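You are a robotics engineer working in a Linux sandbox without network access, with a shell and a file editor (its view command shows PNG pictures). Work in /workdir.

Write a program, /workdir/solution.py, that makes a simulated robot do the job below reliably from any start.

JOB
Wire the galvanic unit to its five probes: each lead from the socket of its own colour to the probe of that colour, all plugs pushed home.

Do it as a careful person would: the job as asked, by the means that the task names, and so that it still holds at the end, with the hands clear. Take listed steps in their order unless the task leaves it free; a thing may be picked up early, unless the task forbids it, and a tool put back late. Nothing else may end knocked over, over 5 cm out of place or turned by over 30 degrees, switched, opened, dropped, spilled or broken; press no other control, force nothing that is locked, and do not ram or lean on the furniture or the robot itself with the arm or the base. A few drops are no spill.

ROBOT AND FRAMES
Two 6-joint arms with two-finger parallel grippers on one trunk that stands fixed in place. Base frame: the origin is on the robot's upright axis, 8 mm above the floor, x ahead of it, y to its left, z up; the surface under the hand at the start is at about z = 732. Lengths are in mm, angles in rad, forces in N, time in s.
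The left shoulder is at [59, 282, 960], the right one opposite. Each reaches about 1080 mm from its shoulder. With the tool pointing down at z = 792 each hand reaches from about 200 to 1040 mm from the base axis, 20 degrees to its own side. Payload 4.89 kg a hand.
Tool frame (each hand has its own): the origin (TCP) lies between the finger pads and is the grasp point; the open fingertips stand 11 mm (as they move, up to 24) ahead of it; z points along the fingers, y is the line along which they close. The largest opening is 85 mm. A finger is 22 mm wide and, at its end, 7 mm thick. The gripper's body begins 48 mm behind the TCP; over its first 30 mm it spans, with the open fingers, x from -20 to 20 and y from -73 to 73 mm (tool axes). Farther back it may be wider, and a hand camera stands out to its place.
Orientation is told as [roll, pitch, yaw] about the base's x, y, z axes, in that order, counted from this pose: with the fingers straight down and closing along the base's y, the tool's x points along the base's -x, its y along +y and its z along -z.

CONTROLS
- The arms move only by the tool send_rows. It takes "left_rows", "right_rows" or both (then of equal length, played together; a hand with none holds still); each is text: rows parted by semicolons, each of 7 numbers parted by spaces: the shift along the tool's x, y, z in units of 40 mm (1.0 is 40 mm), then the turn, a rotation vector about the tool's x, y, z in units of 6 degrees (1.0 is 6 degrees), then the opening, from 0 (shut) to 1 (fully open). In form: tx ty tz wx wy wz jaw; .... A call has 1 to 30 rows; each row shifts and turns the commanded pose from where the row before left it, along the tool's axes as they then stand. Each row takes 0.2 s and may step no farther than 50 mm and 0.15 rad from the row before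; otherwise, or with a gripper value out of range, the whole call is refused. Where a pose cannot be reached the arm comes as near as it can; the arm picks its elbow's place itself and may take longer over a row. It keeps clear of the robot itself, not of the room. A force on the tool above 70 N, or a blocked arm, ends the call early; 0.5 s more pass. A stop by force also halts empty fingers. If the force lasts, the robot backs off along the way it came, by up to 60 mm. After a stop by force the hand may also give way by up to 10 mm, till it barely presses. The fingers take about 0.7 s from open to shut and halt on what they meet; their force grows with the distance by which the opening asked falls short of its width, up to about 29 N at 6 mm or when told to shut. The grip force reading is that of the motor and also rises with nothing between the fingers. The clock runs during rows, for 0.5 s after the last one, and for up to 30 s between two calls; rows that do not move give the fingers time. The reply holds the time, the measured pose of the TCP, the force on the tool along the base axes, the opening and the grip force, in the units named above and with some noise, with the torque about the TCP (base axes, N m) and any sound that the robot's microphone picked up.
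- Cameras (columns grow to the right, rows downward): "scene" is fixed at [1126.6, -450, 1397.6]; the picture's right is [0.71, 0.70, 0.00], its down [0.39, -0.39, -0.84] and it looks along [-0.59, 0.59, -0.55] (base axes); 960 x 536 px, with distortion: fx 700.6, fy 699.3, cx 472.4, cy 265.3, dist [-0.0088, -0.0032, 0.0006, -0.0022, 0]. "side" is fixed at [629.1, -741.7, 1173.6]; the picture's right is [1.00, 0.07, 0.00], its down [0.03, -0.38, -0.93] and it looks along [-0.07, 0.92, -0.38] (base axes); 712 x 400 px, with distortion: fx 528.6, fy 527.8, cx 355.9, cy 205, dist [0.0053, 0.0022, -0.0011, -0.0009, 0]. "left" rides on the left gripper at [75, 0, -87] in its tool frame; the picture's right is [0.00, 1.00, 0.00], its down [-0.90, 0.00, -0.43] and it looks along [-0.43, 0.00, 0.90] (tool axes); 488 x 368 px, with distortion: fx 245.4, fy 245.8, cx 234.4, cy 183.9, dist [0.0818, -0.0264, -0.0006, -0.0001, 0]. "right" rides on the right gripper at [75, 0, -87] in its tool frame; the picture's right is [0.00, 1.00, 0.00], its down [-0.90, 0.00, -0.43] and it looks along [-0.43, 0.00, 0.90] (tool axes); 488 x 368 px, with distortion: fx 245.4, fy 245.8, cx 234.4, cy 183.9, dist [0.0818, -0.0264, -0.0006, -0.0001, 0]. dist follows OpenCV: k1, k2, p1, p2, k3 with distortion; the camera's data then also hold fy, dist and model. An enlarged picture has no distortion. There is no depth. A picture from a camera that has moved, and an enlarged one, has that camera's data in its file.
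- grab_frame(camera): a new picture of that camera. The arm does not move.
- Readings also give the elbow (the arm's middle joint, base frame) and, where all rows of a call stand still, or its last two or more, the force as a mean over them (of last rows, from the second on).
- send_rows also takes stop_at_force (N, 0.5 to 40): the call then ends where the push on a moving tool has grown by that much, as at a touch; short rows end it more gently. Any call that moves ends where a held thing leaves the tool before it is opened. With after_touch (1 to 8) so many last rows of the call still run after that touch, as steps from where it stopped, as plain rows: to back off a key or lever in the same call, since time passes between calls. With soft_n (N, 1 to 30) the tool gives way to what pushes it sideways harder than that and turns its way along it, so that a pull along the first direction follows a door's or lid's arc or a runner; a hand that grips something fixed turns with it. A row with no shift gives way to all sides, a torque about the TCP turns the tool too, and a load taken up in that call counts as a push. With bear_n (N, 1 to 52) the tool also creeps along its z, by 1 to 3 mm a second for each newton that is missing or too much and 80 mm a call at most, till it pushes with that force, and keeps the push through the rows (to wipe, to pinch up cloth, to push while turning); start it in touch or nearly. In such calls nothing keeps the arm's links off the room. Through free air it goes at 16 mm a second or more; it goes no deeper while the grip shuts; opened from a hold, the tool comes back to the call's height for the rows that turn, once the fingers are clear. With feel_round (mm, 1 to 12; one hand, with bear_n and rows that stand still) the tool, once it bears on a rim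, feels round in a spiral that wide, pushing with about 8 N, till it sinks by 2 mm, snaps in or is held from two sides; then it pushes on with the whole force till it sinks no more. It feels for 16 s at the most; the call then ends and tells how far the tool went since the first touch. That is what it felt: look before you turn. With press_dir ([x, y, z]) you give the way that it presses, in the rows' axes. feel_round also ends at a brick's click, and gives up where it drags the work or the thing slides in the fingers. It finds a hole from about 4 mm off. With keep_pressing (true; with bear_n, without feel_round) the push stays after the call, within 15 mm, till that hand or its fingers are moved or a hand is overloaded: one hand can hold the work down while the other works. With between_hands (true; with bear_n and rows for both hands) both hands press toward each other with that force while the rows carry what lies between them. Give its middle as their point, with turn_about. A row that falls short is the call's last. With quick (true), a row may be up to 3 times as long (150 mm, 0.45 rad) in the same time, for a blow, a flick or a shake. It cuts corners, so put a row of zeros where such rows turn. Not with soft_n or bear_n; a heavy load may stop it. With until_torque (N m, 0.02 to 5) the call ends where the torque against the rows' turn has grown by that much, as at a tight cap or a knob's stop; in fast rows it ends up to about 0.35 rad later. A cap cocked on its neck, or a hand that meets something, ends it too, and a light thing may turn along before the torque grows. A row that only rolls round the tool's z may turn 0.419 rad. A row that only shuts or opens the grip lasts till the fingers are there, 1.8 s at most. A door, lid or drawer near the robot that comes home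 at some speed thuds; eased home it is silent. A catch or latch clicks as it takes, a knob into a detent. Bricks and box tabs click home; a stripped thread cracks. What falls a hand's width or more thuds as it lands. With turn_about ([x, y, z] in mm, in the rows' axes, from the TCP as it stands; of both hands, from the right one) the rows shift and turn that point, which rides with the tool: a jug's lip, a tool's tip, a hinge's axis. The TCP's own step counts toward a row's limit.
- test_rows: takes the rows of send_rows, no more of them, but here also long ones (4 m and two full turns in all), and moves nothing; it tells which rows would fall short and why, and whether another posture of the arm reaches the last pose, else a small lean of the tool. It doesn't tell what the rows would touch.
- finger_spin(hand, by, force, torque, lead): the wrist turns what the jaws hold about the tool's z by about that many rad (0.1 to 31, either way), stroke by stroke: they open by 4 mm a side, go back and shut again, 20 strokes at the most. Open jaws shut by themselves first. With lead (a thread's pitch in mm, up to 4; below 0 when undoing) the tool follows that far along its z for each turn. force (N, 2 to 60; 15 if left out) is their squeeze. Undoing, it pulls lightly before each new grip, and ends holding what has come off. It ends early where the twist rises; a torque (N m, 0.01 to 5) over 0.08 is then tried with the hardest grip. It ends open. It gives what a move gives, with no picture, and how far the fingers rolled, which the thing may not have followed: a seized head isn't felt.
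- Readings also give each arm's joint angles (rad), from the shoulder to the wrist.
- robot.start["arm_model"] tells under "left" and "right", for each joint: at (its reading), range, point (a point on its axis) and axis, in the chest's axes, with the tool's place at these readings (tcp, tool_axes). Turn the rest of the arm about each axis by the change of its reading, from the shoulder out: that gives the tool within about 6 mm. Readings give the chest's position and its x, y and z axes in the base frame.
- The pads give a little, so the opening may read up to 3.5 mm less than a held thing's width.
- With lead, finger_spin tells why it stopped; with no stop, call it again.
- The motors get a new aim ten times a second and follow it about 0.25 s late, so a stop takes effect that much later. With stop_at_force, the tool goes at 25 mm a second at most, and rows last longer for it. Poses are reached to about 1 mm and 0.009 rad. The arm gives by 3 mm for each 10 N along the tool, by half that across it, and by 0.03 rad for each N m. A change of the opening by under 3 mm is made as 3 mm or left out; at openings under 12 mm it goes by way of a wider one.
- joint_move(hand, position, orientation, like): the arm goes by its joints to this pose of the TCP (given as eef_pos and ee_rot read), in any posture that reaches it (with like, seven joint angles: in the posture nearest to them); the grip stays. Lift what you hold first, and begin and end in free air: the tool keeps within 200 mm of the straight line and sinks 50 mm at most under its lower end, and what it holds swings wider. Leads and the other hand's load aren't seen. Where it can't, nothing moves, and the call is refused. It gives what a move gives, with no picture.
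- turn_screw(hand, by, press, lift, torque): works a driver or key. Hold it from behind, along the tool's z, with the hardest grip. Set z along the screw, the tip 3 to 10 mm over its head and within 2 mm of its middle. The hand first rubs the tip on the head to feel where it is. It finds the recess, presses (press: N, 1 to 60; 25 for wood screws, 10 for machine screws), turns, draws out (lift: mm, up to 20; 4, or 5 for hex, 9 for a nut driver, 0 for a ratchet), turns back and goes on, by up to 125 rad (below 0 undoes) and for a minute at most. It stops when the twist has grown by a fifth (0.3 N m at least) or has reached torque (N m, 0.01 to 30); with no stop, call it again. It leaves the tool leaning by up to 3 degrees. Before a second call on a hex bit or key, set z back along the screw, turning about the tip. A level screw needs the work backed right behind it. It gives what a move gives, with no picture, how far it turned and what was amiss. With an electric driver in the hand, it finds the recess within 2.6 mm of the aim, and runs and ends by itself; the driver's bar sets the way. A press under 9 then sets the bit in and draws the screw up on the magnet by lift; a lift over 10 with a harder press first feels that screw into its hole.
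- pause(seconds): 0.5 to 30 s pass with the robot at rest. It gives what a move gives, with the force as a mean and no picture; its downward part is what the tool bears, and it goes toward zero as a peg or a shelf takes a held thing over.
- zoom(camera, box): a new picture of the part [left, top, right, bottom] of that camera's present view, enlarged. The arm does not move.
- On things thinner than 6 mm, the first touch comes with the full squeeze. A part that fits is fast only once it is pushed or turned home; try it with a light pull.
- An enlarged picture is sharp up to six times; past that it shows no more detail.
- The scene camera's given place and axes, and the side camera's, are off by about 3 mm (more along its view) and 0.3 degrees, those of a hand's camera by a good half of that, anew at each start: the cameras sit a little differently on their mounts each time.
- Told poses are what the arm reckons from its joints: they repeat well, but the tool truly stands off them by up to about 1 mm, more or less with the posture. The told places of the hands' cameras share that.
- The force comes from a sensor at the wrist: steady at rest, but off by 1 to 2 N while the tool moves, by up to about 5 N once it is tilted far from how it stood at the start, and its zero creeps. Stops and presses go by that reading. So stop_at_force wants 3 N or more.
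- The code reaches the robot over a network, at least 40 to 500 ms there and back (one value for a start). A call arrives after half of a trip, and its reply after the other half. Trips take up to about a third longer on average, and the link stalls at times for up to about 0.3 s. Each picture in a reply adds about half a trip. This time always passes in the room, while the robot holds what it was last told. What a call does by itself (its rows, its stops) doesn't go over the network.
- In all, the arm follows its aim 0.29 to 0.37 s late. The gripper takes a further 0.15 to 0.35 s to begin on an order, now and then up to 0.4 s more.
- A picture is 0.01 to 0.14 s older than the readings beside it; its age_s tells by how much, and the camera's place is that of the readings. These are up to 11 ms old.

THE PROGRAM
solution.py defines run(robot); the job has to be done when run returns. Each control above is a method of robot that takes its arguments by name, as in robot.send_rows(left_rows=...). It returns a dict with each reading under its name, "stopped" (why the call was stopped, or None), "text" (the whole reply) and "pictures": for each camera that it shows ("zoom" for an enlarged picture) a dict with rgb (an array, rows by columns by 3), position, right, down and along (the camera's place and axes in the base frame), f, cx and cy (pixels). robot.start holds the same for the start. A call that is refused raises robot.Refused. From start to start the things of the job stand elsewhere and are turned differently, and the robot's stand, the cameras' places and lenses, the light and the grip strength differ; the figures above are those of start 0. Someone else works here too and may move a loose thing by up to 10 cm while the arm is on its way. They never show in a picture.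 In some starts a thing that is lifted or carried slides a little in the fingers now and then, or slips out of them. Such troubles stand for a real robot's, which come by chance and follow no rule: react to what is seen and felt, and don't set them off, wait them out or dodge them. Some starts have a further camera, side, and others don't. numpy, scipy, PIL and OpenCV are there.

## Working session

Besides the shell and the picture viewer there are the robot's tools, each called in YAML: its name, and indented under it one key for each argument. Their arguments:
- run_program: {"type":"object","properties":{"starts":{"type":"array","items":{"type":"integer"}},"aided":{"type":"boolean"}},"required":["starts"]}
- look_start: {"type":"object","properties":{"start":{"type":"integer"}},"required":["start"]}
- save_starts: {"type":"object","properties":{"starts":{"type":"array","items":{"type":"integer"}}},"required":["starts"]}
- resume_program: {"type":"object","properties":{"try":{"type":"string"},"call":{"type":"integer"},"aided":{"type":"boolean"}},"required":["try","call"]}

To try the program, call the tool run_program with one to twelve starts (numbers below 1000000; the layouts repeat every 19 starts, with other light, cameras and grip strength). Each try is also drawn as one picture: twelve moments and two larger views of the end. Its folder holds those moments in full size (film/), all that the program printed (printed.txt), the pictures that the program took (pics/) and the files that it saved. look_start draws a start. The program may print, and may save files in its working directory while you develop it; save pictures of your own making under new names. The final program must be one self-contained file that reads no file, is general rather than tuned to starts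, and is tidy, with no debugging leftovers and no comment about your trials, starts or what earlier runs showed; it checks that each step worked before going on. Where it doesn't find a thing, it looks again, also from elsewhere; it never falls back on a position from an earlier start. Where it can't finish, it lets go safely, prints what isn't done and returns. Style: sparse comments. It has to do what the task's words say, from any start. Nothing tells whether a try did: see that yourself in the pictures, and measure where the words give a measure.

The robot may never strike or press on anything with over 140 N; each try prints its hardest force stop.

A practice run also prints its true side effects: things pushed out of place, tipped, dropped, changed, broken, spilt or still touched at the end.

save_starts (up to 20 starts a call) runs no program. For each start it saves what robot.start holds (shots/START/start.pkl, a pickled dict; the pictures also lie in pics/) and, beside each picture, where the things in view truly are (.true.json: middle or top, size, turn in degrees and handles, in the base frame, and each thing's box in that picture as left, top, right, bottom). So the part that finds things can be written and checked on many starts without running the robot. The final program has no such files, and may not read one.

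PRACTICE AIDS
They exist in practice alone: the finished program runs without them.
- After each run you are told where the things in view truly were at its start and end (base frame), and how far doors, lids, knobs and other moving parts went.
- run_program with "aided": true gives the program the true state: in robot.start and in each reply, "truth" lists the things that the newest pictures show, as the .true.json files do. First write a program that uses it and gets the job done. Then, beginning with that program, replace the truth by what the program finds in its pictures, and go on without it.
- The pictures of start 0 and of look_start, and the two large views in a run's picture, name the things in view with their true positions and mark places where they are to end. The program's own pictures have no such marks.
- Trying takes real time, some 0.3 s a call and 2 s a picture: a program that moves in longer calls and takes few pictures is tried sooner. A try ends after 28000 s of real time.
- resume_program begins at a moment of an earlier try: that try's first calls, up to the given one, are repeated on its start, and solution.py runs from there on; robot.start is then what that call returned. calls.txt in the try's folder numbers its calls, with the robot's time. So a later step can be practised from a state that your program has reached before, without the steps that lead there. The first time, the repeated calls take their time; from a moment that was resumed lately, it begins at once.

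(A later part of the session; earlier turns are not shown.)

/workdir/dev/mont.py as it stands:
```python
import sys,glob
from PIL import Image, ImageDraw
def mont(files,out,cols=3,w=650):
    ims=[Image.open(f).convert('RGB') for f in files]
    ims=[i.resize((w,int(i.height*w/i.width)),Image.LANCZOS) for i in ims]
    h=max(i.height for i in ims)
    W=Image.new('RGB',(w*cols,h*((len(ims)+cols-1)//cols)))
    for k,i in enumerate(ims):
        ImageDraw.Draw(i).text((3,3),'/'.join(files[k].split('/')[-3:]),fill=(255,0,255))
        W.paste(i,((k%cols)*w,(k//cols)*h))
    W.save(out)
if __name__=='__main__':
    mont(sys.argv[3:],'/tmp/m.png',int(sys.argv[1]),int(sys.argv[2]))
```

```bash
cd /workdir; python3 dev/mont.py 3 420 runs/019_start102/d029_held.jpg runs/019_start102/d067_held.jpg runs/019_start109/d037_held.jpg runs/019_start110/d008_held.jpg runs/019_start108/d058_held.jpg runs/019_start107/d076_held.jpg; awk '$1>84 && $1<207' runs/019_start106/log.txt | cut -c1-230
```

```text
  84.3   - l 7 [435.7   3.9 932.0] err [  0.9  -1.6 -16.8] F [-0.7 -1.0 -0.1] w 0.00 
  84.3 ===== green probe left
  89.2   - r 17 [ 446.4 -316.5 1080.0] err [-0.3  0.1  0.2] F [-0.4  0.2  0.3] w 22.80 
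  94.9   - l 24 [836.6 103.1 936.3] err [-0.3  0.6 -0.5] F [-0.7  0.4 -0.4] w 84.80 
  94.9 d013 fix probe [745.9 178.9 756.1] 41.73 sup 1.78 2.08 moved [ 0.9 -3.0  6.1] eye [  66.8 -115.4  284.3]
  94.9 d014 overview [880.9 218.6 755.9] 49.77 s 1.50
  94.9 crowding 0 at [128.0 -63.6   5.9] 7.88
  97.6   - l 6 [862.3 196.5 834.9] err [-0.8  0.3 -0.7] F [ 0.0  0.0 -0.1] w 23.70 
  97.6 d015 hover [880.4 218.5 755.9] 49.85 s 1.50
  99.0   - l 2 [863.6 198.7 800.9] err [ 0.3 -0.2 -0.1] F [ 0.0 -0.2  0.1] w 23.70 
 103.4   - l 30 [865.1 200.4 760.9] err [-0.0 -0.3 14.3] F [0.0 0.1 0.9] w 23.10 STOP
 103.4 touch left 750.32 level 750.03
 104.4   - l 1 [865.1 200.4 775.9] err [-0.0 -0.3 -0.7] F [ 0.0 -0.1  0.3] w 23.70 
 105.9   - l 1 [865.1 200.4 775.9] err [-0.1 -0.3  0.1] F [0.2 0.2 0.5] w 12.00 
 105.9 NOTE d016 t5 s0.33 [ 0.8 -0.8 -1.6] dip-1
 107.8   - l 4 [861.2 195.8 845.9] err [-0.4  0.2  0.1] F [ 0.1  0.2 -0.8] w 12.00 
 111.7   - l 13 [707.8  89.7 854.1] err [-0.4 -0.6  1.0] F [ 1.0  0.2 -0.3] w 12.00 
 111.7 d017 fix probe [744.1 179.9 752.0] 42.08 sup 2.86 2.80 moved [ 0.3 -1.1  1.9] eye [-63.4  23.7 193.5]
 119.3   - r 30 [626.9 156.6 847.0] err [ 0.3  0.4 -0.4] F [-0.8  0.8  2.1] w 0.00 
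 120.3   - r 1 [626.9 156.6 832.0] err [0.3 0.6 0.3] F [-0.9  0.6  2.4] w 0.00 
 123.3   - r 11 [626.9 156.6 812.0] err [ 2.1  2.1 13.8] F [-1.1  0.5  1.3] w 0.00 STOP
 123.3 TEXT right the right forearm leant on something, up to 78 N stopped in row 11 (right hand): the arm was blocked (forearm on something outside); the commanded pose is now the measured one
 123.3 press right [-102.1   61.1   71.8] z [ 0.5 -0.5 -0.7] met 3.79
 125.3   - r 10 [626.9 156.6 825.8] err [ 4.4  3.5 14.3] F [-1.0  0.2  1.5] w 0.00 STOP
 125.3 TEXT right the right forearm leant on something, up to 76 N stopped in row 4 (right hand): the arm was blocked (forearm on something outside); the commanded pose is now the measured one
 125.3 d018 fix probe [744.2 179.9 752.0] 42.16 sup 2.90 2.81 moved [ 0.5 -0.2  1.9] eye [-63.4  23.7 193.5]
 125.3 NOTE d019 t5 s0.31 [-0.2 -0.3 -0.1] dip-0
 125.3 NOTE roll 15 e1.9
 128.2   - l 7 [708.8  89.1 809.1] err [-0.4 -0.7  0.6] F [ 0.8 -0.4  0.5] w 12.00 
 129.9   . cmd -3.0 at [ 0.0 -3.2  0.3] F [-0.6 -0.4 -0.5] w 12.00 P [-0.4  0.6  1.8] 
 132.3   . cmd 2.6 at [-0.1  2.5 -0.1] F [-0.1 -0.7 -0.6] w 12.00 P [-0.3  0.6  1.7] 
 134.1   . cmd 4.4 at [-0.1  3.4  0.0] F [-0.2 -3.7 -1.1] w 12.00 P [-0.3  0.6  1.7] 
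 135.8   . cmd 6.2 at [-0.1  3.9  0.3] F [-0.4 -5.2 -1.6] w 12.00 P [-0.3  0.6  1.7] 
 137.6   . cmd 8.0 at [-0.0  5.0  0.4] F [-0.3 -8.3 -0.9] w 12.00 P [-0.3  0.5  1.7] 
 139.4   . cmd 9.8 at [-0.0  7.7  0.5] F [ 0.3 -7.3 -0.4] w 12.00 P [-0.2  0.5  1.7] 
 141.0   . cmd 98.7 at [-7.5 98.2 23.4] F [-0.5  1.4  1.7] w 0.00 P [ 1.0 -8.2 -0.7] STOP the right forearm leant on something, up to 76 N stopped in row 6 (right hand): the arm was blocked (forearm on something outside); the comm
 142.8   . cmd 12.0 at [-0.2  9.2  0.9] F [-2.7 -6.3  0.8] w 12.00 P [-0.6  0.8  2.1]  the right forearm leant on something, up to 32 N
 144.0   . cmd 98.2 at [-4.9 98.3 26.7] F [-0.7  1.6  1.3] w 0.00 P [-0.9 -7.8 -0.5] STOP the right forearm leant on something, up to 75 N stopped in row 4 (right hand): the arm was blocked (forearm on something outside); the comm
 145.8   . cmd 14.2 at [-0.2  9.4  1.2] F [-3.6 -6.2  1.6] w 12.00 P [-0.7  0.5  2.1]  the right forearm leant on something, up to 13 N
 147.0   . cmd 98.3 at [-2.8 98.3 30.6] F [-0.9  1.5  1.6] w 0.00 P [-1.2 -7.8 -0.1] STOP the right forearm leant on something, up to 77 N stopped in row 4 (right hand): the arm was blocked (forearm on something outside); the comm
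 148.8   . cmd 16.5 at [-0.4  9.6  1.5] F [-3.2 -6.8  1.3] w 12.00 P [-0.7  0.1  1.6]  the right forearm leant on something, up to 23 N
 150.8   . cmd 98.3 at [ 0.4 98.5 44.8] F [-0.9  1.4  1.2] w 0.00 P [-1.4 -8.0  0.1] STOP the right forearm leant on something, up to 75 N stopped in row 4 (right hand): the arm was blocked (forearm on something outside); the comm
 152.6   . cmd 18.7 at [-0.3  9.8  1.7] F [-4.2 -6.1  2.2] w 12.00 P [-0.4  0.6  1.6] 
 155.0   . cmd 98.5 at [ 1.8 98.2 48.9] F [-0.6  1.3  1.8] w 0.00 P [-2.9 -7.6  1.4] STOP the right forearm leant on something, up to 75 N stopped in row 6 (right hand): the arm was blocked (forearm on something outside); the comm
 156.8   . cmd 20.9 at [-0.4 10.1  2.0] F [-3.8 -6.1  1.2] w 12.00 P [-0.5  0.5  1.6] 
 159.2   . cmd 98.2 at [ 4.1 98.1 51.5] F [-0.7  1.2  1.8] w 0.00 P [-2.6 -7.1  0.7] STOP the right forearm leant on something, up to 76 N stopped in row 6 (right hand): the arm was blocked (forearm on something outside); the comm
 161.0   . cmd 23.1 at [-0.2 10.3  2.0] F [-3.6 -6.0  1.3] w 12.00 P [0.3 0.6 1.7] 
 162.6   . cmd 98.1 at [ 5.7 98.1 45.3] F [-0.7  1.6  1.9] w 0.00 P [-2.3 -7.5  0.8] STOP the right forearm leant on something, up to 77 N stopped in row 5 (right hand): the arm was blocked (forearm on something outside); the comm
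 164.3   . cmd 25.3 at [-0.5 10.8  2.3] F [-2.5 -6.7  0.7] w 12.00 P [-0.5  0.7  2.1]  the right forearm leant on something, up to 29 N
 165.6   . cmd 98.1 at [ 8.8 98.3 48.9] F [-0.7  1.6  1.6] w 0.00 P [-0.6 -7.9 -0.8] STOP the right forearm leant on something, up to 77 N stopped in row 4 (right hand): the arm was blocked (forearm on something outside); the comm
 167.4   . cmd 27.5 at [-0.7 11.4  2.4] F [-3.9 -5.7  3.3] w 12.00 P [-0.8  1.1  1.5]  the right forearm leant on something, up to 15 N
 168.7   . cmd 98.3 at [10.8 98.3 52.8] F [-1.0  1.6  1.6] w 0.00 P [-2.0 -7.6  1.8] STOP the right forearm leant on something, up to 76 N stopped in row 4 (right hand): the arm was blocked (forearm on something outside); the comm
 170.4   . cmd 29.7 at [-0.7 11.8  2.9] F [-2.8 -7.0  1.1] w 12.00 P [-1.0  0.8  2.3]  the right forearm leant on something, up to 16 N
 171.7   . cmd 98.3 at [12.2 98.3 56.6] F [-1.2  1.5  1.8] w 0.00 P [-0.9 -8.4 -0.2] STOP the right forearm leant on something, up to 76 N stopped in row 4 (right hand): the arm was blocked (hand on the other arm); the commanded p
 173.4   . cmd 32.0 at [-1.0 12.4  2.4] F [-2.5 -7.5  0.8] w 12.00 P [-1.6  1.8 -0.0]  the right forearm leant on something, up to 24 N
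 174.6   . cmd 98.3 at [13.9 98.1 61.3] F [-2.7  4.2 -2.3] w 0.00 P [-1.4 -9.3  0.1] STOP the right forearm leant on something, up to 75 N stopped in row 3 (right hand): the arm was blocked (hand on the other arm); the commanded p
 176.3   . cmd 34.2 at [-1.7 13.5  2.3] F [-2.9 -8.6  0.3] w 12.00 P [-1.2  2.0  0.4]  the right forearm leant on something, up to 20 N
 177.8   . cmd 98.1 at [15.5 98.4 65.9] F [-2.4  5.1 -2.1] w 0.00 P [ -1.1 -10.0  -0.4] STOP the right forearm leant on something, up to 100 N stopped in row 4 (right hand): the arm was blocked (hand on the other arm); the command
 179.6   . cmd 36.4 at [-1.9 14.8  1.9] F [-3.7 -7.5  0.8] w 12.00 P [-1.2  1.5  1.1]  the right forearm leant on something, up to 20 N
 180.8   . cmd 98.4 at [17.3 98.5 70.5] F [-2.1  4.0 -0.9] w 0.00 P [-1.9 -9.3 -0.1] STOP the right forearm leant on something, up to 75 N stopped in row 4 (right hand): the arm was blocked (hand on the other arm); the commanded p
 182.6   . cmd 38.6 at [-2.6 15.8  1.7] F [-1.8 -8.6  0.4] w 12.00 P [-1.0  2.0  0.7]  the right forearm leant on something, up to 20 N
 184.2   . cmd 98.5 at [18.2 98.4 76.4] F [-2.3  4.6 -1.5] w 0.00 P [-0.4 -9.7 -0.1] STOP the right forearm leant on something, up to 75 N stopped in row 3 (right hand): the arm was blocked (hand on the other arm); the commanded p
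 185.9   . cmd 40.8 at [-2.9 16.5  1.5] F [-2.9 -7.7  2.1] w 12.00 P [-1.0  2.5  1.3] 
 187.2   . cmd 98.4 at [19.0 98.9 78.4] F [-1.9  3.1  0.5] w 0.00 P [-1.2 -7.7  1.2] STOP the right forearm leant on something, up to 81 N stopped in row 4 (right hand): the arm was blocked (hand on the other arm); the commanded p
 189.0   . cmd 43.0 at [-3.7 18.0  1.3] F [-1.0 -8.3 -0.3] w 12.00 P [-2.8  4.0 -3.8]  the right forearm leant on something, up to 43 N
 191.6   . cmd 29.4 at [-3.1  6.0  1.2] F [ 0.3  0.1 -0.8] w 12.00 P [-0.4  0.5  2.5]  the right forearm leant on something, up to 34 N
 192.9   . cmd 29.4 at [-3.3  6.1  1.5] F [ 0.3  0.1 -0.8] w 23.70 P [-0.4  0.6  2.5]  the right forearm leant on something, up to 12 N
 194.7   . cmd -11.8 at [  0.3 -11.8  -0.1] F [-0.2 -0.0 -0.5] w 23.70 P [-0.3  0.6  2.5]  the right forearm leant on something, up to 14 N
 194.7 NOTE BEHIND
 196.4   . cmd 5.0 at [0.2 5.1 0.2] F [ 0.1  0.2 -0.1] w 0.00 P [-0.4  0.5  2.5]  the right forearm leant on something, up to 11 N
 198.0   . cmd 5.0 at [-0.1  5.2 -0.6] F [ 0.1  0.1 -0.1] w 22.80 P [-0.4  0.5  2.5]  the right forearm leant on something, up to 11 N
 199.6   . cmd 1.0 at [-0.1  1.1 -0.3] F [-0.1  0.4  0.2] w 22.80 P [-0.3  0.5  2.5]  the right forearm leant on something, up to 12 N
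 199.6 NOTE BEHIND
 201.1   . cmd 1.0 at [-0.3  1.2  0.0] F [ 0.0  0.0 -0.0] w 0.00 P [-0.3  0.5  2.5]  the right forearm leant on something, up to 12 N
 202.5   . cmd 1.0 at [0.6 1.5 0.1] F [ 0.0 -0.1 -0.1] w 22.80 P [-0.3  0.6  2.5]  the right forearm leant on something, up to 11 N
 204.1   - l 4 [736.4  78.6 859.1] err [-0.2  0.3  0.3] F [ 0.1 -0.4 -0.3] w 22.80 
 204.1 TEXT left the right forearm leant on something, up to 12 N
 206.2   - r 7 [652.5 179.6 942.5] err [ 1.2  0.3 -0.9] F [-0.3 -0.2  2.4] w 0.00 
 206.2 TEXT right the right forearm leant on something, up to 11 N
 206.2 TROUBLE the plug did not stay in its socket
 206.2 ===== green probe left
```

View /tmp/m.png

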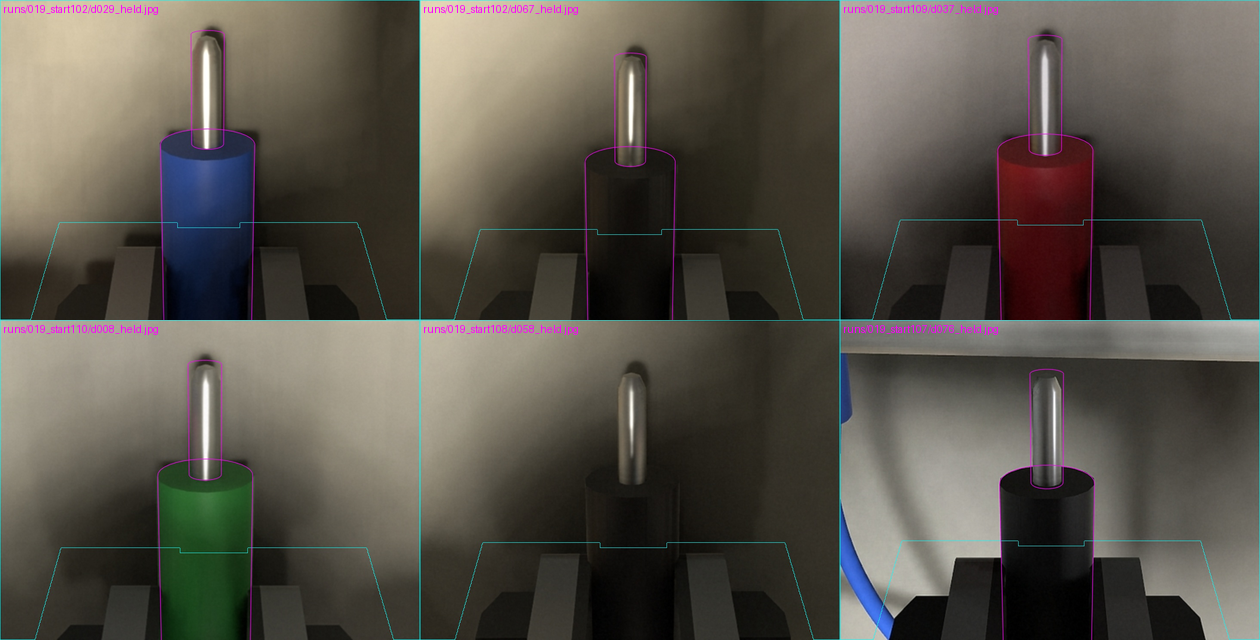

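```bash
cd /workdir; wc -l dev/*.py; cat dev/p3_task.py
```

```text
   55 dev/base0.py
   14 dev/build.py
   54 dev/cal.py
  105 dev/dbg.py
   10 dev/ed.py
   42 dev/kin0.py
   13 dev/mont.py
  426 dev/p1_vision.py
  318 dev/p2_motion.py
  743 dev/p3_task.py
    8 dev/poses.py
   32 dev/summ.py
   13 dev/tp.py
   33 dev/tplan.py
   27 dev/trim.py
   23 dev/tv.py
 1916 total


# --------------------------------------------------------------------- job

OPEN, PAD, GRIP_BACK, STANDOFF, HOVER = 23.0, 11.0, 22.0, 6.0, 45.0
ROUNDS, GOES, UNHELD = 3, 8, 1000
POKES = ((0, 0), (0, 2), (0, -2), (1.8, 1), (-1.8, 1), (1.8, -1), (-1.8, -1), (0, 4), (0, -4))
Grasp = namedtuple("Grasp", "pose tilt")
# Where a hand has a plug: the barrel's front in the tool frame, and the tilt of the fingers to it.
Hold = namedtuple("Hold", "arm colour front tilt")


def over(pose, rise=60.0):
    """The pose drawn back along the fingers till it is that much higher."""
    return shifted(pose, pose[1][:, 2] * rise / pose[1][2, 2])


def stations(home, inward):
    """Above the socket, in line before it, and home."""
    ready = shifted(home, -(PIN + STANDOFF) * inward)
    return [shifted(ready, HOVER * UP), ready, home]


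def signed(values):
    return sorted({s * v for v in values for s in (1, -1)}, key=abs)


def pin_axis(tilt):
    return np.array([np.cos(np.radians(tilt)), 0, np.sin(np.radians(tilt))])


def nose_rise(dip):
    """How much higher than usual a lying plug's front is, when its pin dips by that many degrees."""
    return BARREL * max(np.sin(np.radians(-dip)), 0) + PLUG_RADIUS * (np.cos(np.radians(dip)) - 1)


def cord_needed(anchor, place):
    """Length of cord from a point to a plug at this place, with the bend that leads into it."""
    way = placed(place, (-BARREL - RELIEF, 0, 0)) - anchor
    return norm(way) + 10 * np.arccos(unit(way) @ heading(place[3])) ** 2


def usual_hold(arm, colour, back=GRIP_BACK):
    return Hold(arm, colour, back * pin_axis(5) + (0, 0, FINGER - PLUG_RADIUS), 5)


class Wiring(Bench):
    def __init__(self, robot):
        super().__init__(robot)
        self.carrier = self.origin = self.presser = None
        self.cords, self.unseen, self.last_seen, self.dips = {}, None, {}, {}
        self.awkward = set()

    # Finding things

    def set_level(self, level):
        self.level = level
        for fixture in self.known():
            fixture.place[2] = level

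    def by_distance(self, point):
        return sorted(self.arms, key=lambda arm: norm(arm.base - point))

    def room_pictures(self):
        focus = np.array([700.0, 0, self.level])
        for camera in ("scene", "side"):
            if camera in self.robot.start["pictures"]:
                picture = Picture(self.robot.grab_frame(camera=camera)["pictures"][camera], focus)
                self.hide_fixtures(picture)
                yield picture

    def locate(self, fixture):
        """Seeks a fixture with the room's cameras, then all over the table, and measures it from close by."""
        before, fixture.place = fixture.place, None
        guesses = [g for picture in self.room_pictures() for g in fixture.guesses(picture, self.level)[:1]]
        places = [g[1] for g in sorted(guesses, key=lambda g: -g[0]) if g[0] > 2.4] + [before] * (before is not None)
        places += [np.r_[placed(f.place, (x, 0, 0)), f.place[3]] for f in self.known() for x in (-280, 280)]
        places += [np.r_[p, np.pi / 2] for p in grid((500, 750), (0, 280, -280, 540, -540), [self.level])]
        facing = sum((heading(f.place[3]) for f in self.known()), np.zeros(3))
        fixture.place = before
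        for place in places:
            for distance in (250, 290, 270):
                target = at_height(place, self.level + fixture.top)
                picture = self.look(self.by_distance(target), target, heading(place[3] + np.pi / 2), distance)
                level = (picture and (fixture.order or fixture.identify(picture, self.level, facing))
                         and fixture.track(picture, self.level))
                if not level:
                    break
                if norm(fixture.place[:2] - target[:2]) < 45:
                    self.set_level(self.level if any(arm.touches for arm in self.arms) else level)
                    fixture.lost = False
                    return
                place = fixture.place
        raise Setback(f"the {fixture.name} sockets were not found")

    def outer(self, fixture):
        """Sign of the fixture's end that points away from the other one."""
        return -np.sign(sum(local(fixture.place, f.place[:3])[0] for f in self.fixtures))

    def apron(self, fixture):
        return placed(fixture.place, (55 * self.outer(fixture), -120, 0))

    def overview(self, arms, target, ahead):
        """Looks at the tray round a point, notes where the cords lie, and returns the picture."""
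        picture = self.look(arms, target, ahead)
        if picture:
            for fixture in self.fixtures:
                fixture.track(picture, self.level, slack=15)
            self.hide_fixtures(picture)
            span = np.arange(-280, 281, 2.0)
            ground = at_height(target, self.level + 3) + np.stack(np.meshgrid(span, span, 0), -1).reshape(-1, 3)
            pixels = picture.project(ground)
            self.cords = {c: ground[read(picture.mask(c), pixels) > 0.5] for c in COLOURS}
            self.unseen = ground[read(picture.clear, pixels) < 0.5]
        return picture

    def plugs_in(self, picture, colour, fixture):
        """The loose plugs of a colour in an overview, the clearest and nearest to the fixture first."""
        plugs = [p for p in (find_plugs(picture, colour, self.level) if picture else ())
                 if norm(p.place[:3] - picture.focus) < 240]
        return sorted(plugs, key=lambda p: norm(p.place[:3] - fixture.place[:3]) - 600 * min(p.score, 1.35))

    def search_points(self, colour, fixture):
        if colour in self.last_seen:
            yield self.last_seen.pop(colour)
        yield self.apron(fixture)
        around = np.vstack([placed(f.place, grid((-160, 0, 160), (-60, -230), [0])) for f in self.fixtures])
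        for picture in self.room_pictures():
            for plug in find_plugs(picture, colour, self.level)[:3]:
                if plug.score > 1.2 and cdist([plug.place[:3]], around).min() < 200:
                    yield plug.place[:3]
        yield from sorted(around, key=lambda p: norm(p - fixture.place[:3]))[:9]

    def find(self, arm, colour, fixture):
        ahead = heading(fixture.place[3]) * self.outer(fixture)
        for target in self.search_points(colour, fixture):
            picture = self.overview([arm, self.other(arm)], target, ahead)
            plugs = self.plugs_in(picture, colour, fixture)
            D.plugs("overview", picture, plugs, colour, self.level)  # dbg
            if plugs:
                return plugs[0]
        return None

    def sequence(self):
        """The sockets in a good order: near leads before far ones, and first the end that leaves least slack."""
        spans, depths = {}, {}
        for fixture, other in itertools.permutations(self.fixtures[::-1]):
            target = self.apron(fixture)
            picture = self.overview(self.by_distance(target), target, heading(fixture.place[3]) * self.outer(fixture))
            for colour in COLOURS:
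                for plug in self.plugs_in(picture, colour, fixture)[:1]:
                    spans[colour, other] = norm(plug.place[:3] - other.socket(colour))
                    depths[colour] = -local(fixture.place, plug.place[:3])[1]
        return [(colour, fixture) for colour in sorted(COLOURS, key=lambda c: depths.get(c, np.inf))
                for fixture in sorted(self.fixtures, key=lambda f: -spans.get((colour, f), 0))]

    def clutter(self, plug, back, reach):
        """Area of other cords in a patch beside and across the plug."""
        area = 0
        for colour, points in self.cords.items():
            x, y, _ = np.abs(local(plug.place, points) + (back, 0, 0)).T
            inner = PLUG_RADIUS + 4 if colour in (plug.colour, "black") else -1
            area += 4 * np.sum((x < PAD + 1) & (inner < y) & (y < reach))
        return area

    # Planning

    def grasp_at(self, point, yaw, tilt, roll):
        """The grasp of a point with the fingertips down on the tray."""
        axes = tool_axes(heading(yaw), tilt, roll)
        height = self.level - fingertips(axes, OPEN)[:, 2].min()
        return Grasp(over((point, axes), height - point[2]), tilt)

    def can_grasp(self, arm, pose, reach):
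        return self.fits(arm, [over(pose), pose], OPEN, room=min(reach, 5), reach=reach)

    def home_pose(self, hold, fixture, roll):
        axes = tool_axes(fixture.inward, hold.tilt, roll)
        level = np.median(hold.arm.touches) if hold.arm.touches else self.level
        return at_height(fixture.socket(hold.colour), level + SOCKET_HEIGHT) - axes @ hold.front, axes

    def seating_rolls(self, hold, fixture, reach):
        """The hand's rolls about the pin at which it can plug the socket, each with its way in."""
        for roll in signed(range(0, 36, 5)):
            way = stations(self.home_pose(hold, fixture, roll), fixture.inward)
            if self.fits(hold.arm, way, OPEN, room=-1.5, reach=reach):
                yield roll, way

    def direct_grasp(self, arm, plug, fixture, reach=7.0):
        """A grasp of the barrel with which this arm can also push the plug home."""
        dip = self.dips.get(plug.colour, 0)
        front = plug.place[:3] + UP * nose_rise(dip)
        point = front - GRIP_BACK * turn(UP, plug.place[3]) @ pin_axis(-dip)
        options = itertools.product((5, 0, 10, 15), signed((0, 3, 6, 9)))
        for tilt, roll in sorted(options, key=lambda o: abs(o[0] - 4) + 2 * abs(o[1])):
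            grasp = self.grasp_at(point, plug.place[3], tilt - dip, roll)
            hold = Hold(arm, plug.colour, (front - grasp.pose[0]) @ grasp.pose[1], tilt)
            if (tilt + 1.7 * abs(roll) <= 21 and self.can_grasp(arm, grasp.pose, reach)
                    and any(self.seating_rolls(hold, fixture, reach + 2))):
                return grasp
        return None

    def rough_grasp(self, arm, plug, back, reach=7.0):
        """A grasp, slanting if need be, that is good enough to lay the plug elsewhere."""
        point = placed(plug.place, (-back, 0, 0))
        options = itertools.product((0, 180), signed((0, 10, 20)), range(-30, 51, 10), signed((0, 6, 12)))
        for flip, yaw, tilt, roll in sorted(options, key=lambda o: np.abs(o) @ (0.1, 3, 1, 3.5)):
            grasp = self.grasp_at(point, plug.place[3] + np.radians(flip + yaw), tilt, roll)
            if self.can_grasp(arm, grasp.pose, reach):
                return grasp
        return None

    def presses(self, hold, fixture, way, budget=np.inf):
        """Costs and poses that set the other hand's shut fingertips on the fixture, the firmest first."""
        arm, swept = self.other(hold.arm), np.vstack([hold.arm.spheres(p, OPEN) for p in way])
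        options = [(1.5 * norm(rest[:2] - (fixture.offset(hold.colour), 55)) + 0.0006 * lean ** 3, rest, lean, angle)
                   for rest in fixture.rests for lean in (0, 12, 22, 30, 37, 43, 49, 55, 62)
                   for angle in (range(0, 360, 15) if lean else [0])]
        for cost, rest, lean, angle in sorted((o for o in options if o[0] < budget), key=lambda o: o[0]):
            spot, leaning = placed(fixture.place, rest), tool_axes(heading(fixture.place[3] + np.radians(angle)), lean)
            z = leaning[:, 2]
            wrist = np.array([(*(spot - back * z), 41) for back in (136, 204, 282)])
            if gap(wrist, swept) < 20 or arm.reach(arm.posed(spot - FINGER * z, z, 0.0)) < 0:
                continue
            for spin in range(4):
                axes = leaning @ turn(UP, spin * np.pi / 2)
                tips = fingertips(axes, 0)
                pose = spot - tips[tips[:, 2] < tips[:, 2].min() + 0.1].mean(0), axes
                poses = [pose, shifted(pose, 35 * UP)]
                if (abs(arm.twist(pose)) < 2.8 and all(gap(arm.spheres(p, 0), swept) > 20 for p in poses)
                        and self.fits(arm, poses, 0, room=2, first=FINGER_SPHERES)):
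                    yield cost, pose

    def teamwork(self, hold, fixture, reach, barred=()):
        """The cost, roll and way in of the plugging hand that best let the other one hold the fixture."""
        best = np.inf, None, None
        for roll, way in self.seating_rolls(hold, fixture, reach):
            strain = abs(roll) + 0.1 * roll ** 2
            budget = best[0] - strain
            if roll not in barred and budget > 0:
                cost = next(self.presses(hold, fixture, way, budget), [UNHELD])[0]
                if cost < budget:
                    best = cost + strain, roll, way
        return best

    def worker(self, fixture, colour):
        """The arm that can plug this socket while the other holds the fixture."""
        for arm in self.by_distance(placed(fixture.place, (90 * self.outer(fixture), -120, 0))):
            if self.teamwork(usual_hold(arm, colour), fixture, 9)[0] < UNHELD:
                return arm
        return self.by_distance(fixture.socket(colour))[0]

    def anchors(self, colour):
        return [f.socket(colour, BARREL + RELIEF) for f in self.fixtures if colour in f.filled]

    def obstacles(self, colour):
        return cKDTree(np.vstack([self.unseen, *(points for c, points in self.cords.items() if c != colour)]))

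    def staging_spots(self, fixture, height):
        return placed(fixture.place, grid(range(-150, 151, 15), range(-195, -74, 5), [height]))

    def staging_pose(self, arm, worker, plug, grasp, fixture):
        """Where `arm` is to lay the plug down, so that `worker` can take it and push it home."""
        taken, length = self.obstacles(plug.colour), grid(np.arange(-GRIP_BACK - 6, 9, 6), [0], [0])
        options = [(spot, np.radians(angle)) for spot in self.staging_spots(fixture, PLUG_RADIUS)
                   for angle in signed((0, 30, 60, 90, 135, 180)) if norm(spot - plug.place[:3]) > 12]
        margins = [taken.query(placed(np.r_[spot, plug.place[3] + angle], length), k=[4])[0].min() for spot, angle in options]
        costs = [norm(spot - placed(plug.place, (20, 0, 0))) + 100 * abs(angle) + 1.5 * max(29 - margin, 0) ** 2
                 for (spot, angle), margin in zip(options, margins)]
        plugging = worker.twist(self.home_pose(usual_hold(worker, plug.colour), fixture, 0))
        for spot, angle in (options[k] for k in np.argsort(costs)):
            place = np.r_[spot, plug.place[3] + angle]
            pose = spot + turn(UP, angle) @ (grasp.pose[0] - plug.place[:3]), turn(UP, angle) @ grasp.pose[1]
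            later = (self.grasp_at(placed(place, (-GRIP_BACK, 0, 0)), place[3], tilt, 0) for tilt in (0, 8))
            if (all(cord_needed(anchor, place) < CORD - 25 for anchor in self.anchors(plug.colour))
                    and abs(arm.twist(pose) - arm.twist(grasp.pose)) < abs(angle) + 1
< truncated lines 295-457 >
... g in goals if norm(g[0] - pose[0]) > 45 and self.can_grasp(arm, g[0], 7)
                     and all(norm(g[0] - a) < max(norm(pose[0] - a), CORD - 60 - 1.5 * norm(pose[0] - end))
                             for a in self.anchors(colour))]
            if goals:
                goal = max(goals, key=lambda g: min(taken.query(at_height(g[0], self.level), k=[4])[0][0], 45)
                           + 0.3 * min(norm(g[0] - end) - norm(pose[0] - end), 70) - 0.1 * norm(g[0] - middle))
                D.log("NOTE drag", arm.side, local(fixture.place, pose[0]), local(fixture.place, goal[0]))  # dbg
                self.hover(arm, pose, OPEN)
                self.touch_down(arm, pose)
                self.grip(arm, 0)
                self.carry(arm)
                self.lay_down(arm, goal)
                self.last_seen[colour] = at_height(goal[0], self.level)
                return
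        raise Setback(f"the {colour} lead cannot be taken anywhere")

    # Plugging in

    def hold_down(self, hold, fixture, way):
        """Has the other hand bear down on the fixture; tells whether it got there."""
        arm = self.other(hold.arm)
        for _, pose in itertools.islice(self.presses(hold, fixture, way), 14):
            if self.travel(arm, shifted(pose, 25 * UP), 0):
                self.presser = arm
                self.slide(arm, -15 * UP)
                if not self.slide(arm, -20 * UP, stride=2, stop_at_force=6)["stopped"]:
                    raise Setback(f"the hand did not meet the {fixture.name}")
                D.log("press", arm.side, local(fixture.place, pose[0]), "z", pose[1][:, 2] @ turn(UP, fixture.place[3]), "met", arm.pose[0][2] - pose[0][2])  # dbg
                self.bear_down(fixture)
                return True
        D.log("NOTE UNHELD")  # dbg
        return False

    def bear_down(self, fixture):
        arm = self.presser
        if arm and arm.force[2] < 20:
            self.send(arm, [arm.aim] * 10, bear_n=fixture.press, press_dir=(-UP @ arm.aim[1]).tolist(), keep_pressing=True)

    def stop_holding_down(self):
        arm, self.presser = self.presser, None
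        if arm:
            self.slide(arm, 55 * UP, stride=10, rest=1)

    def line_up(self, hold, fixture):
        """Brings the hand over the socket and has the other one hold the fixture down.

        Returns the hand's roll, and by how much its camera sees things too high.
        """
        arm = hold.arm

        def check(roll, home):
            self.check_grip()
            focus = at_height(fixture.socket(hold.colour), self.level + fixture.top)
            level = fixture.track(self.picture(arm, focus), self.level)
            if not level:
                fixture.lost = True
                raise Setback(f"the {fixture.name} sockets are not where they were seen")
            now = self.home_pose(hold, fixture, roll)
            return level if norm(now[0] - home[0]) < 9 and norm(turn_between(now[1], home[1])) < 0.06 else None

        barred = []
        for _ in range(6):
            cost, roll, way = self.teamwork(hold, fixture, 3, barred)
            if way is None:
                break
            self.stop_holding_down()
            self.make_way(arm, way)
            self.go(arm, way[0], None if self.carrier else OPEN, stride=30)
            if not check(roll, way[2]):
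                continue
            if self.hold_down(hold, fixture, way) or cost >= UNHELD:
                level = check(roll, way[2])
                if level:
                    return roll, level - self.level
            else:
                barred.append(roll)
        raise Setback(f"the hand could not be brought to the {hold.colour} socket")

    def gauge(self, hold, lens_error):
        """The hold as the hand's camera now sees it.

        Sideways, the camera errs alike for plug and socket; the height is the one felt, unless the plug has slid.
        """
        moved, dip = self.see_held(hold)
        swing = pin_axis(hold.tilt + dip) - pin_axis(hold.tilt)
        sunk = moved[2] + lens_error - 0.7 - hold.front[0] * swing[2]
        if np.hypot(moved[1], sunk) > 6.5:
            raise Setback(f"the {hold.colour} plug has slid in the fingers")
        front = hold.front + (moved[0], moved[1], hold.front[0] * swing[2] + 0.7 * sunk * (sunk > 3.5))
        if abs(dip) > 3:
            return hold._replace(front=front, tilt=hold.tilt + dip)
        return hold._replace(front=front + PIN * swing)

    def push(self, arm, fixture, unloaded, most, end):
        """Pushes on by steps, giving way to side forces, till a snap, a force or a place; then eases off and opens."""
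        inward, self.snapped = fixture.inward, False

        def force():
            return (unloaded - arm.force) @ inward

        def step(length):
            self.bear_down(fixture)
            aside = arm.force - unloaded + force() * inward
            aside -= np.clip(aside, -0.8, 0.8)
            length *= 1.0 if norm(aside) < 3 or self.snapped else 0.4
            self.slide(arm, length * inward + np.clip(0.3 * aside, -1.5, 1.5), stride=1.5, rest=3)

        for _ in range(24):
            if self.snapped or force() > most or (end - arm.pose[0]) @ inward < 0:
                break
            step(2.2)
        if self.snapped:
            step(2.6)
        for _ in range(3):
            if force() > 6:
                strain = arm.pose[0] - arm.aim[0]
                self.slide(arm, strain * (force() - 3) / force() * 0.85, stride=2.5, rest=3)
        self.carrier = None
        self.grip(arm, OPEN)
        return self.snapped

    def enters(self, arm, start, inward, unloaded):
        """Moves the pin gently on from before the socket, and back if it meets the rim; tells whether it went in."""
        self.check_grip()
        self.send(arm, [shifted(start, way * inward) for way in (0, 0, 1.5, 3, 3)])
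        line = start[0] + 0.8 * (arm.aim[0] - arm.pose[0])
        for way in STANDOFF + np.arange(2.5, 14, 1.8):
            self.slide(arm, line + way * inward - arm.aim[0], stride=1.2, rest=3)
            depth = (arm.pose[0] - start[0]) @ inward - STANDOFF
            if depth > 5.6:
                return True
            if (unloaded - arm.force) @ inward > (8.5 if depth < 3.5 else 13):
                break
        D.log("MISS")  # dbg
        self.slide(arm, start[0] - arm.aim[0], stride=4)
        return False

    def insert(self, arm, fixture, home):
        """Feels the pin into its socket and pushes as hard as the grip allows; tells whether it snapped home."""
        inward, across = fixture.inward, heading(fixture.place[3])
        hover, ready, _ = stations(home, inward)
        self.settle(arm)
        self.send(arm, arm.between(arm.aim, ready, 20) + [ready] * 3)
        unloaded = arm.force
        D.zero(arm, home, inward)  # dbg
        if any(self.enters(arm, shifted(ready, aside * across + rise * UP), inward, unloaded) for aside, rise in POKES):
            return self.push(arm, fixture, unloaded, 18.5, home[0] + 3 * inward)
        self.slide(arm, -5 * inward)
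        self.slide(arm, hover[0] - ready[0])
        raise Setback("the pin did not find its socket")

    def press_home(self, arm, fixture, end, most=54):
        """Takes a plug that is part way in behind its barrel and pushes against that; tells whether it snapped."""
        for back in (9, 13):
            start = shifted(end, -back * fixture.inward)
            self.settle(arm)
            self.send(arm, arm.between(arm.aim, start, 12) + [start] * 3)
            unloaded = arm.force
            D.log("NOTE BEHIND")  # dbg
            D.zero(arm, end, fixture.inward)  # dbg
            self.grip(arm, 0)
            if arm.width > 1.2 and (arm.width < 1.6 * PLUG_RADIUS or back == 13):
                return self.push(arm, fixture, unloaded, most, end[0] + 10 * fixture.inward)
            self.grip(arm, OPEN)
        self.leave(arm, fixture)
        raise Setback("the plug did not stay in its socket")

    def leave(self, arm, fixture):
        D.zero(None, None, None)  # dbg
        above = over(arm.aim, 50)
        self.slide(arm, above[0] - arm.aim[0] - np.clip(arm.reach(above) - 3, 0, 12) * fixture.inward, stride=15)
        self.stop_holding_down()

    def connect(self, colour, fixture):
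        """One go at a socket: plugs it, or else lays its plug ready for the next go."""
        arm = self.worker(fixture, colour)
        D.log("=====", colour, fixture.name, arm.side)  # dbg
        tolerated = np.inf if colour in self.last_seen else 45
        plug = self.find(arm, colour, fixture)
        if plug: D.log("crowding", self.clutter(plug, GRIP_BACK, OPEN / 2 + 7) + self.clutter(plug, -2, 13), "at", local(fixture.place, plug.place[:3]), np.degrees(plug.place[3] - fixture.place[3]) % 360)  # dbg
        if (plug is None or colour in self.awkward or not self.direct_grasp(arm, plug, fixture)
                or self.clutter(plug, GRIP_BACK, OPEN / 2 + 7) + self.clutter(plug, -2, 13) > tolerated):
            self.awkward.discard(colour)
            if not (plug and self.fetch(arm, plug, fixture)):
                self.drag(arm, colour, plug, fixture)
            return
        hold = self.pick(arm, plug, fixture)
        for _ in range(3):
            roll, lens_error = self.line_up(hold, fixture)
            planned, hold = hold, self.gauge(hold, lens_error)
            if hold.tilt == planned.tilt:
                break
        else:
            raise Setback(f"the {colour} plug keeps turning in the fingers")
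        D.log("NOTE roll", roll, "e%.1f" % lens_error)  # dbg
        home = self.home_pose(hold, fixture, roll)
        behind = shifted(home, (hold.front[0] - BARREL - PAD) * fixture.inward)
        if self.insert(arm, fixture, home) or self.press_home(arm, fixture, behind):
            fixture.latched.add(colour)
        fixture.filled.add(colour)
        del self.last_seen[colour]
        self.leave(arm, fixture)

    def reseat(self, colour, fixture):
        hold = usual_hold(self.worker(fixture, colour), colour, BARREL + PAD)
        D.log("=====", colour, fixture.name, hold.arm.side, "again")  # dbg
        fixture.filled.discard(colour)
        try:
            roll, _ = self.line_up(hold, fixture)
        finally:
            fixture.filled.add(colour)
        if self.press_home(hold.arm, fixture, self.home_pose(hold, fixture, roll), 30 if colour in fixture.latched else 54):
            fixture.latched.add(colour)
        self.leave(hold.arm, fixture)

    def inspect(self, fixture):
        """Looks at the sockets from above, notes which are empty, and returns those whose plugs stand out."""
        near, far = self.by_distance(placed(fixture.place, (0, -25, SOCKET_HEIGHT)))
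        for arm, out in ((near, 25), (near, 45), (far, 45), (near, 80), (far, 80)):
            picture = self.look([arm], placed(fixture.place, (0, -out, SOCKET_HEIGHT)), fixture.inward, 250)
            level = picture and fixture.track(picture, self.level)
            if level and local(fixture.place, picture.eye)[1] < -10:
                break
            if picture and not level:
                self.locate(fixture)
        else:
            raise Setback(f"the {fixture.name} sockets could not be checked")
        proud = []
        for colour in COLOURS:
            seat = np.r_[fixture.socket(colour) + over(arm.pose, level - self.level)[0] - arm.pose[0],
                         bearing(fixture.inward)]
            picture = self.picture(arm, placed(seat, (-BARREL / 2, 0, 0)), reach=42)
            place, support = fit_barrel(picture, colour, seat, (0, 1), starts=(0, -4, -8, -12))
            cover = picture.sample(picture.mask(colour, 1.2 if colour == "black" else 2.0), placed(place, grid((-22, -17, -12), (-4, 0, 4), [0])))
            D.seated(picture, place, support, cover.mean(), local(seat, place[:3]), colour, seat)  # dbg
            if support < 0.3 and cover.mean() < 0.6 or cover.mean() < 0.2:
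                fixture.filled.discard(colour)
                fixture.latched.discard(colour)
            elif colour in fixture.filled and (local(seat, place[:3])[0] < -1.0
                                               or support < 0.7 and colour not in fixture.latched):
                proud.append(colour)
        return proud

    def free_hands(self):
        """Lets go of everything and lifts both hands off the work."""
        D.zero(None, None, None)  # dbg
        self.stop_holding_down()
        if self.carrier and self.carrier.width > 1.2:
            try:
                self.lay_down(self.carrier, self.origin)
            except Setback as trouble:
                print(trouble)
        self.carrier = None
        for arm in self.arms:
            if arm.opening < OPEN and arm.width > 1.2:
                self.grip(arm, OPEN)
            if arm.pose[0][2] < self.level + 70:
                self.lift(arm)

    def attempt(self, *steps):
        """Runs steps, each a method with its arguments; after a setback it frees the hands and returns None."""
        for step, *arguments in steps:
            try:
                result = step(*arguments)
            except (Setback, self.robot.Refused) as trouble:
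                print(trouble)
                D.trouble(self, trouble)  # dbg
                return self.attempt([self.free_hands]) if step != self.free_hands else None
        return result

    def work(self, *step):
        return self.attempt(*([self.locate, f] for f in reversed(self.fixtures) if f.lost), step)

    def wire(self):
        """Returns the sockets whose plugs are not home."""
        sockets = self.work(self.sequence) or self.work(self.sequence)
        if not sockets:
            return list(itertools.product(COLOURS, self.fixtures))
        proud = []
        for _ in range(ROUNDS):
            for colour, fixture in proud:
                self.work(self.reseat, colour, fixture)
            for (colour, fixture), _ in itertools.product(sockets, range(GOES)):
                if D.enough(self): return sockets  # dbg
                if colour not in fixture.filled:
                    self.work(self.connect, colour, fixture)
            proud = [(colour, f) for f in self.fixtures for colour in self.work(self.inspect, f) or ()]
            undone = proud + [(colour, fixture) for colour, fixture in sockets if colour not in fixture.filled]
            if not undone:
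                break
        return undone

    def withdraw(self, arm):
        if arm.pose[0][2] < self.level + 300:
            any(self.travel(arm, pose) for pose in itertools.islice(self.rest_poses(arm), 4))


def run(robot):
    D.start(robot)  # dbg
    job = Wiring(robot)
    D.preset(job)  # dbg
    undone = job.wire()
    for arm in job.arms * 2:
        job.attempt([job.withdraw, arm])
    print("Not done: " + ", ".join(f"{c} plug at the {f.name}" for c, f in undone) if undone else "All plugs are home.")
```

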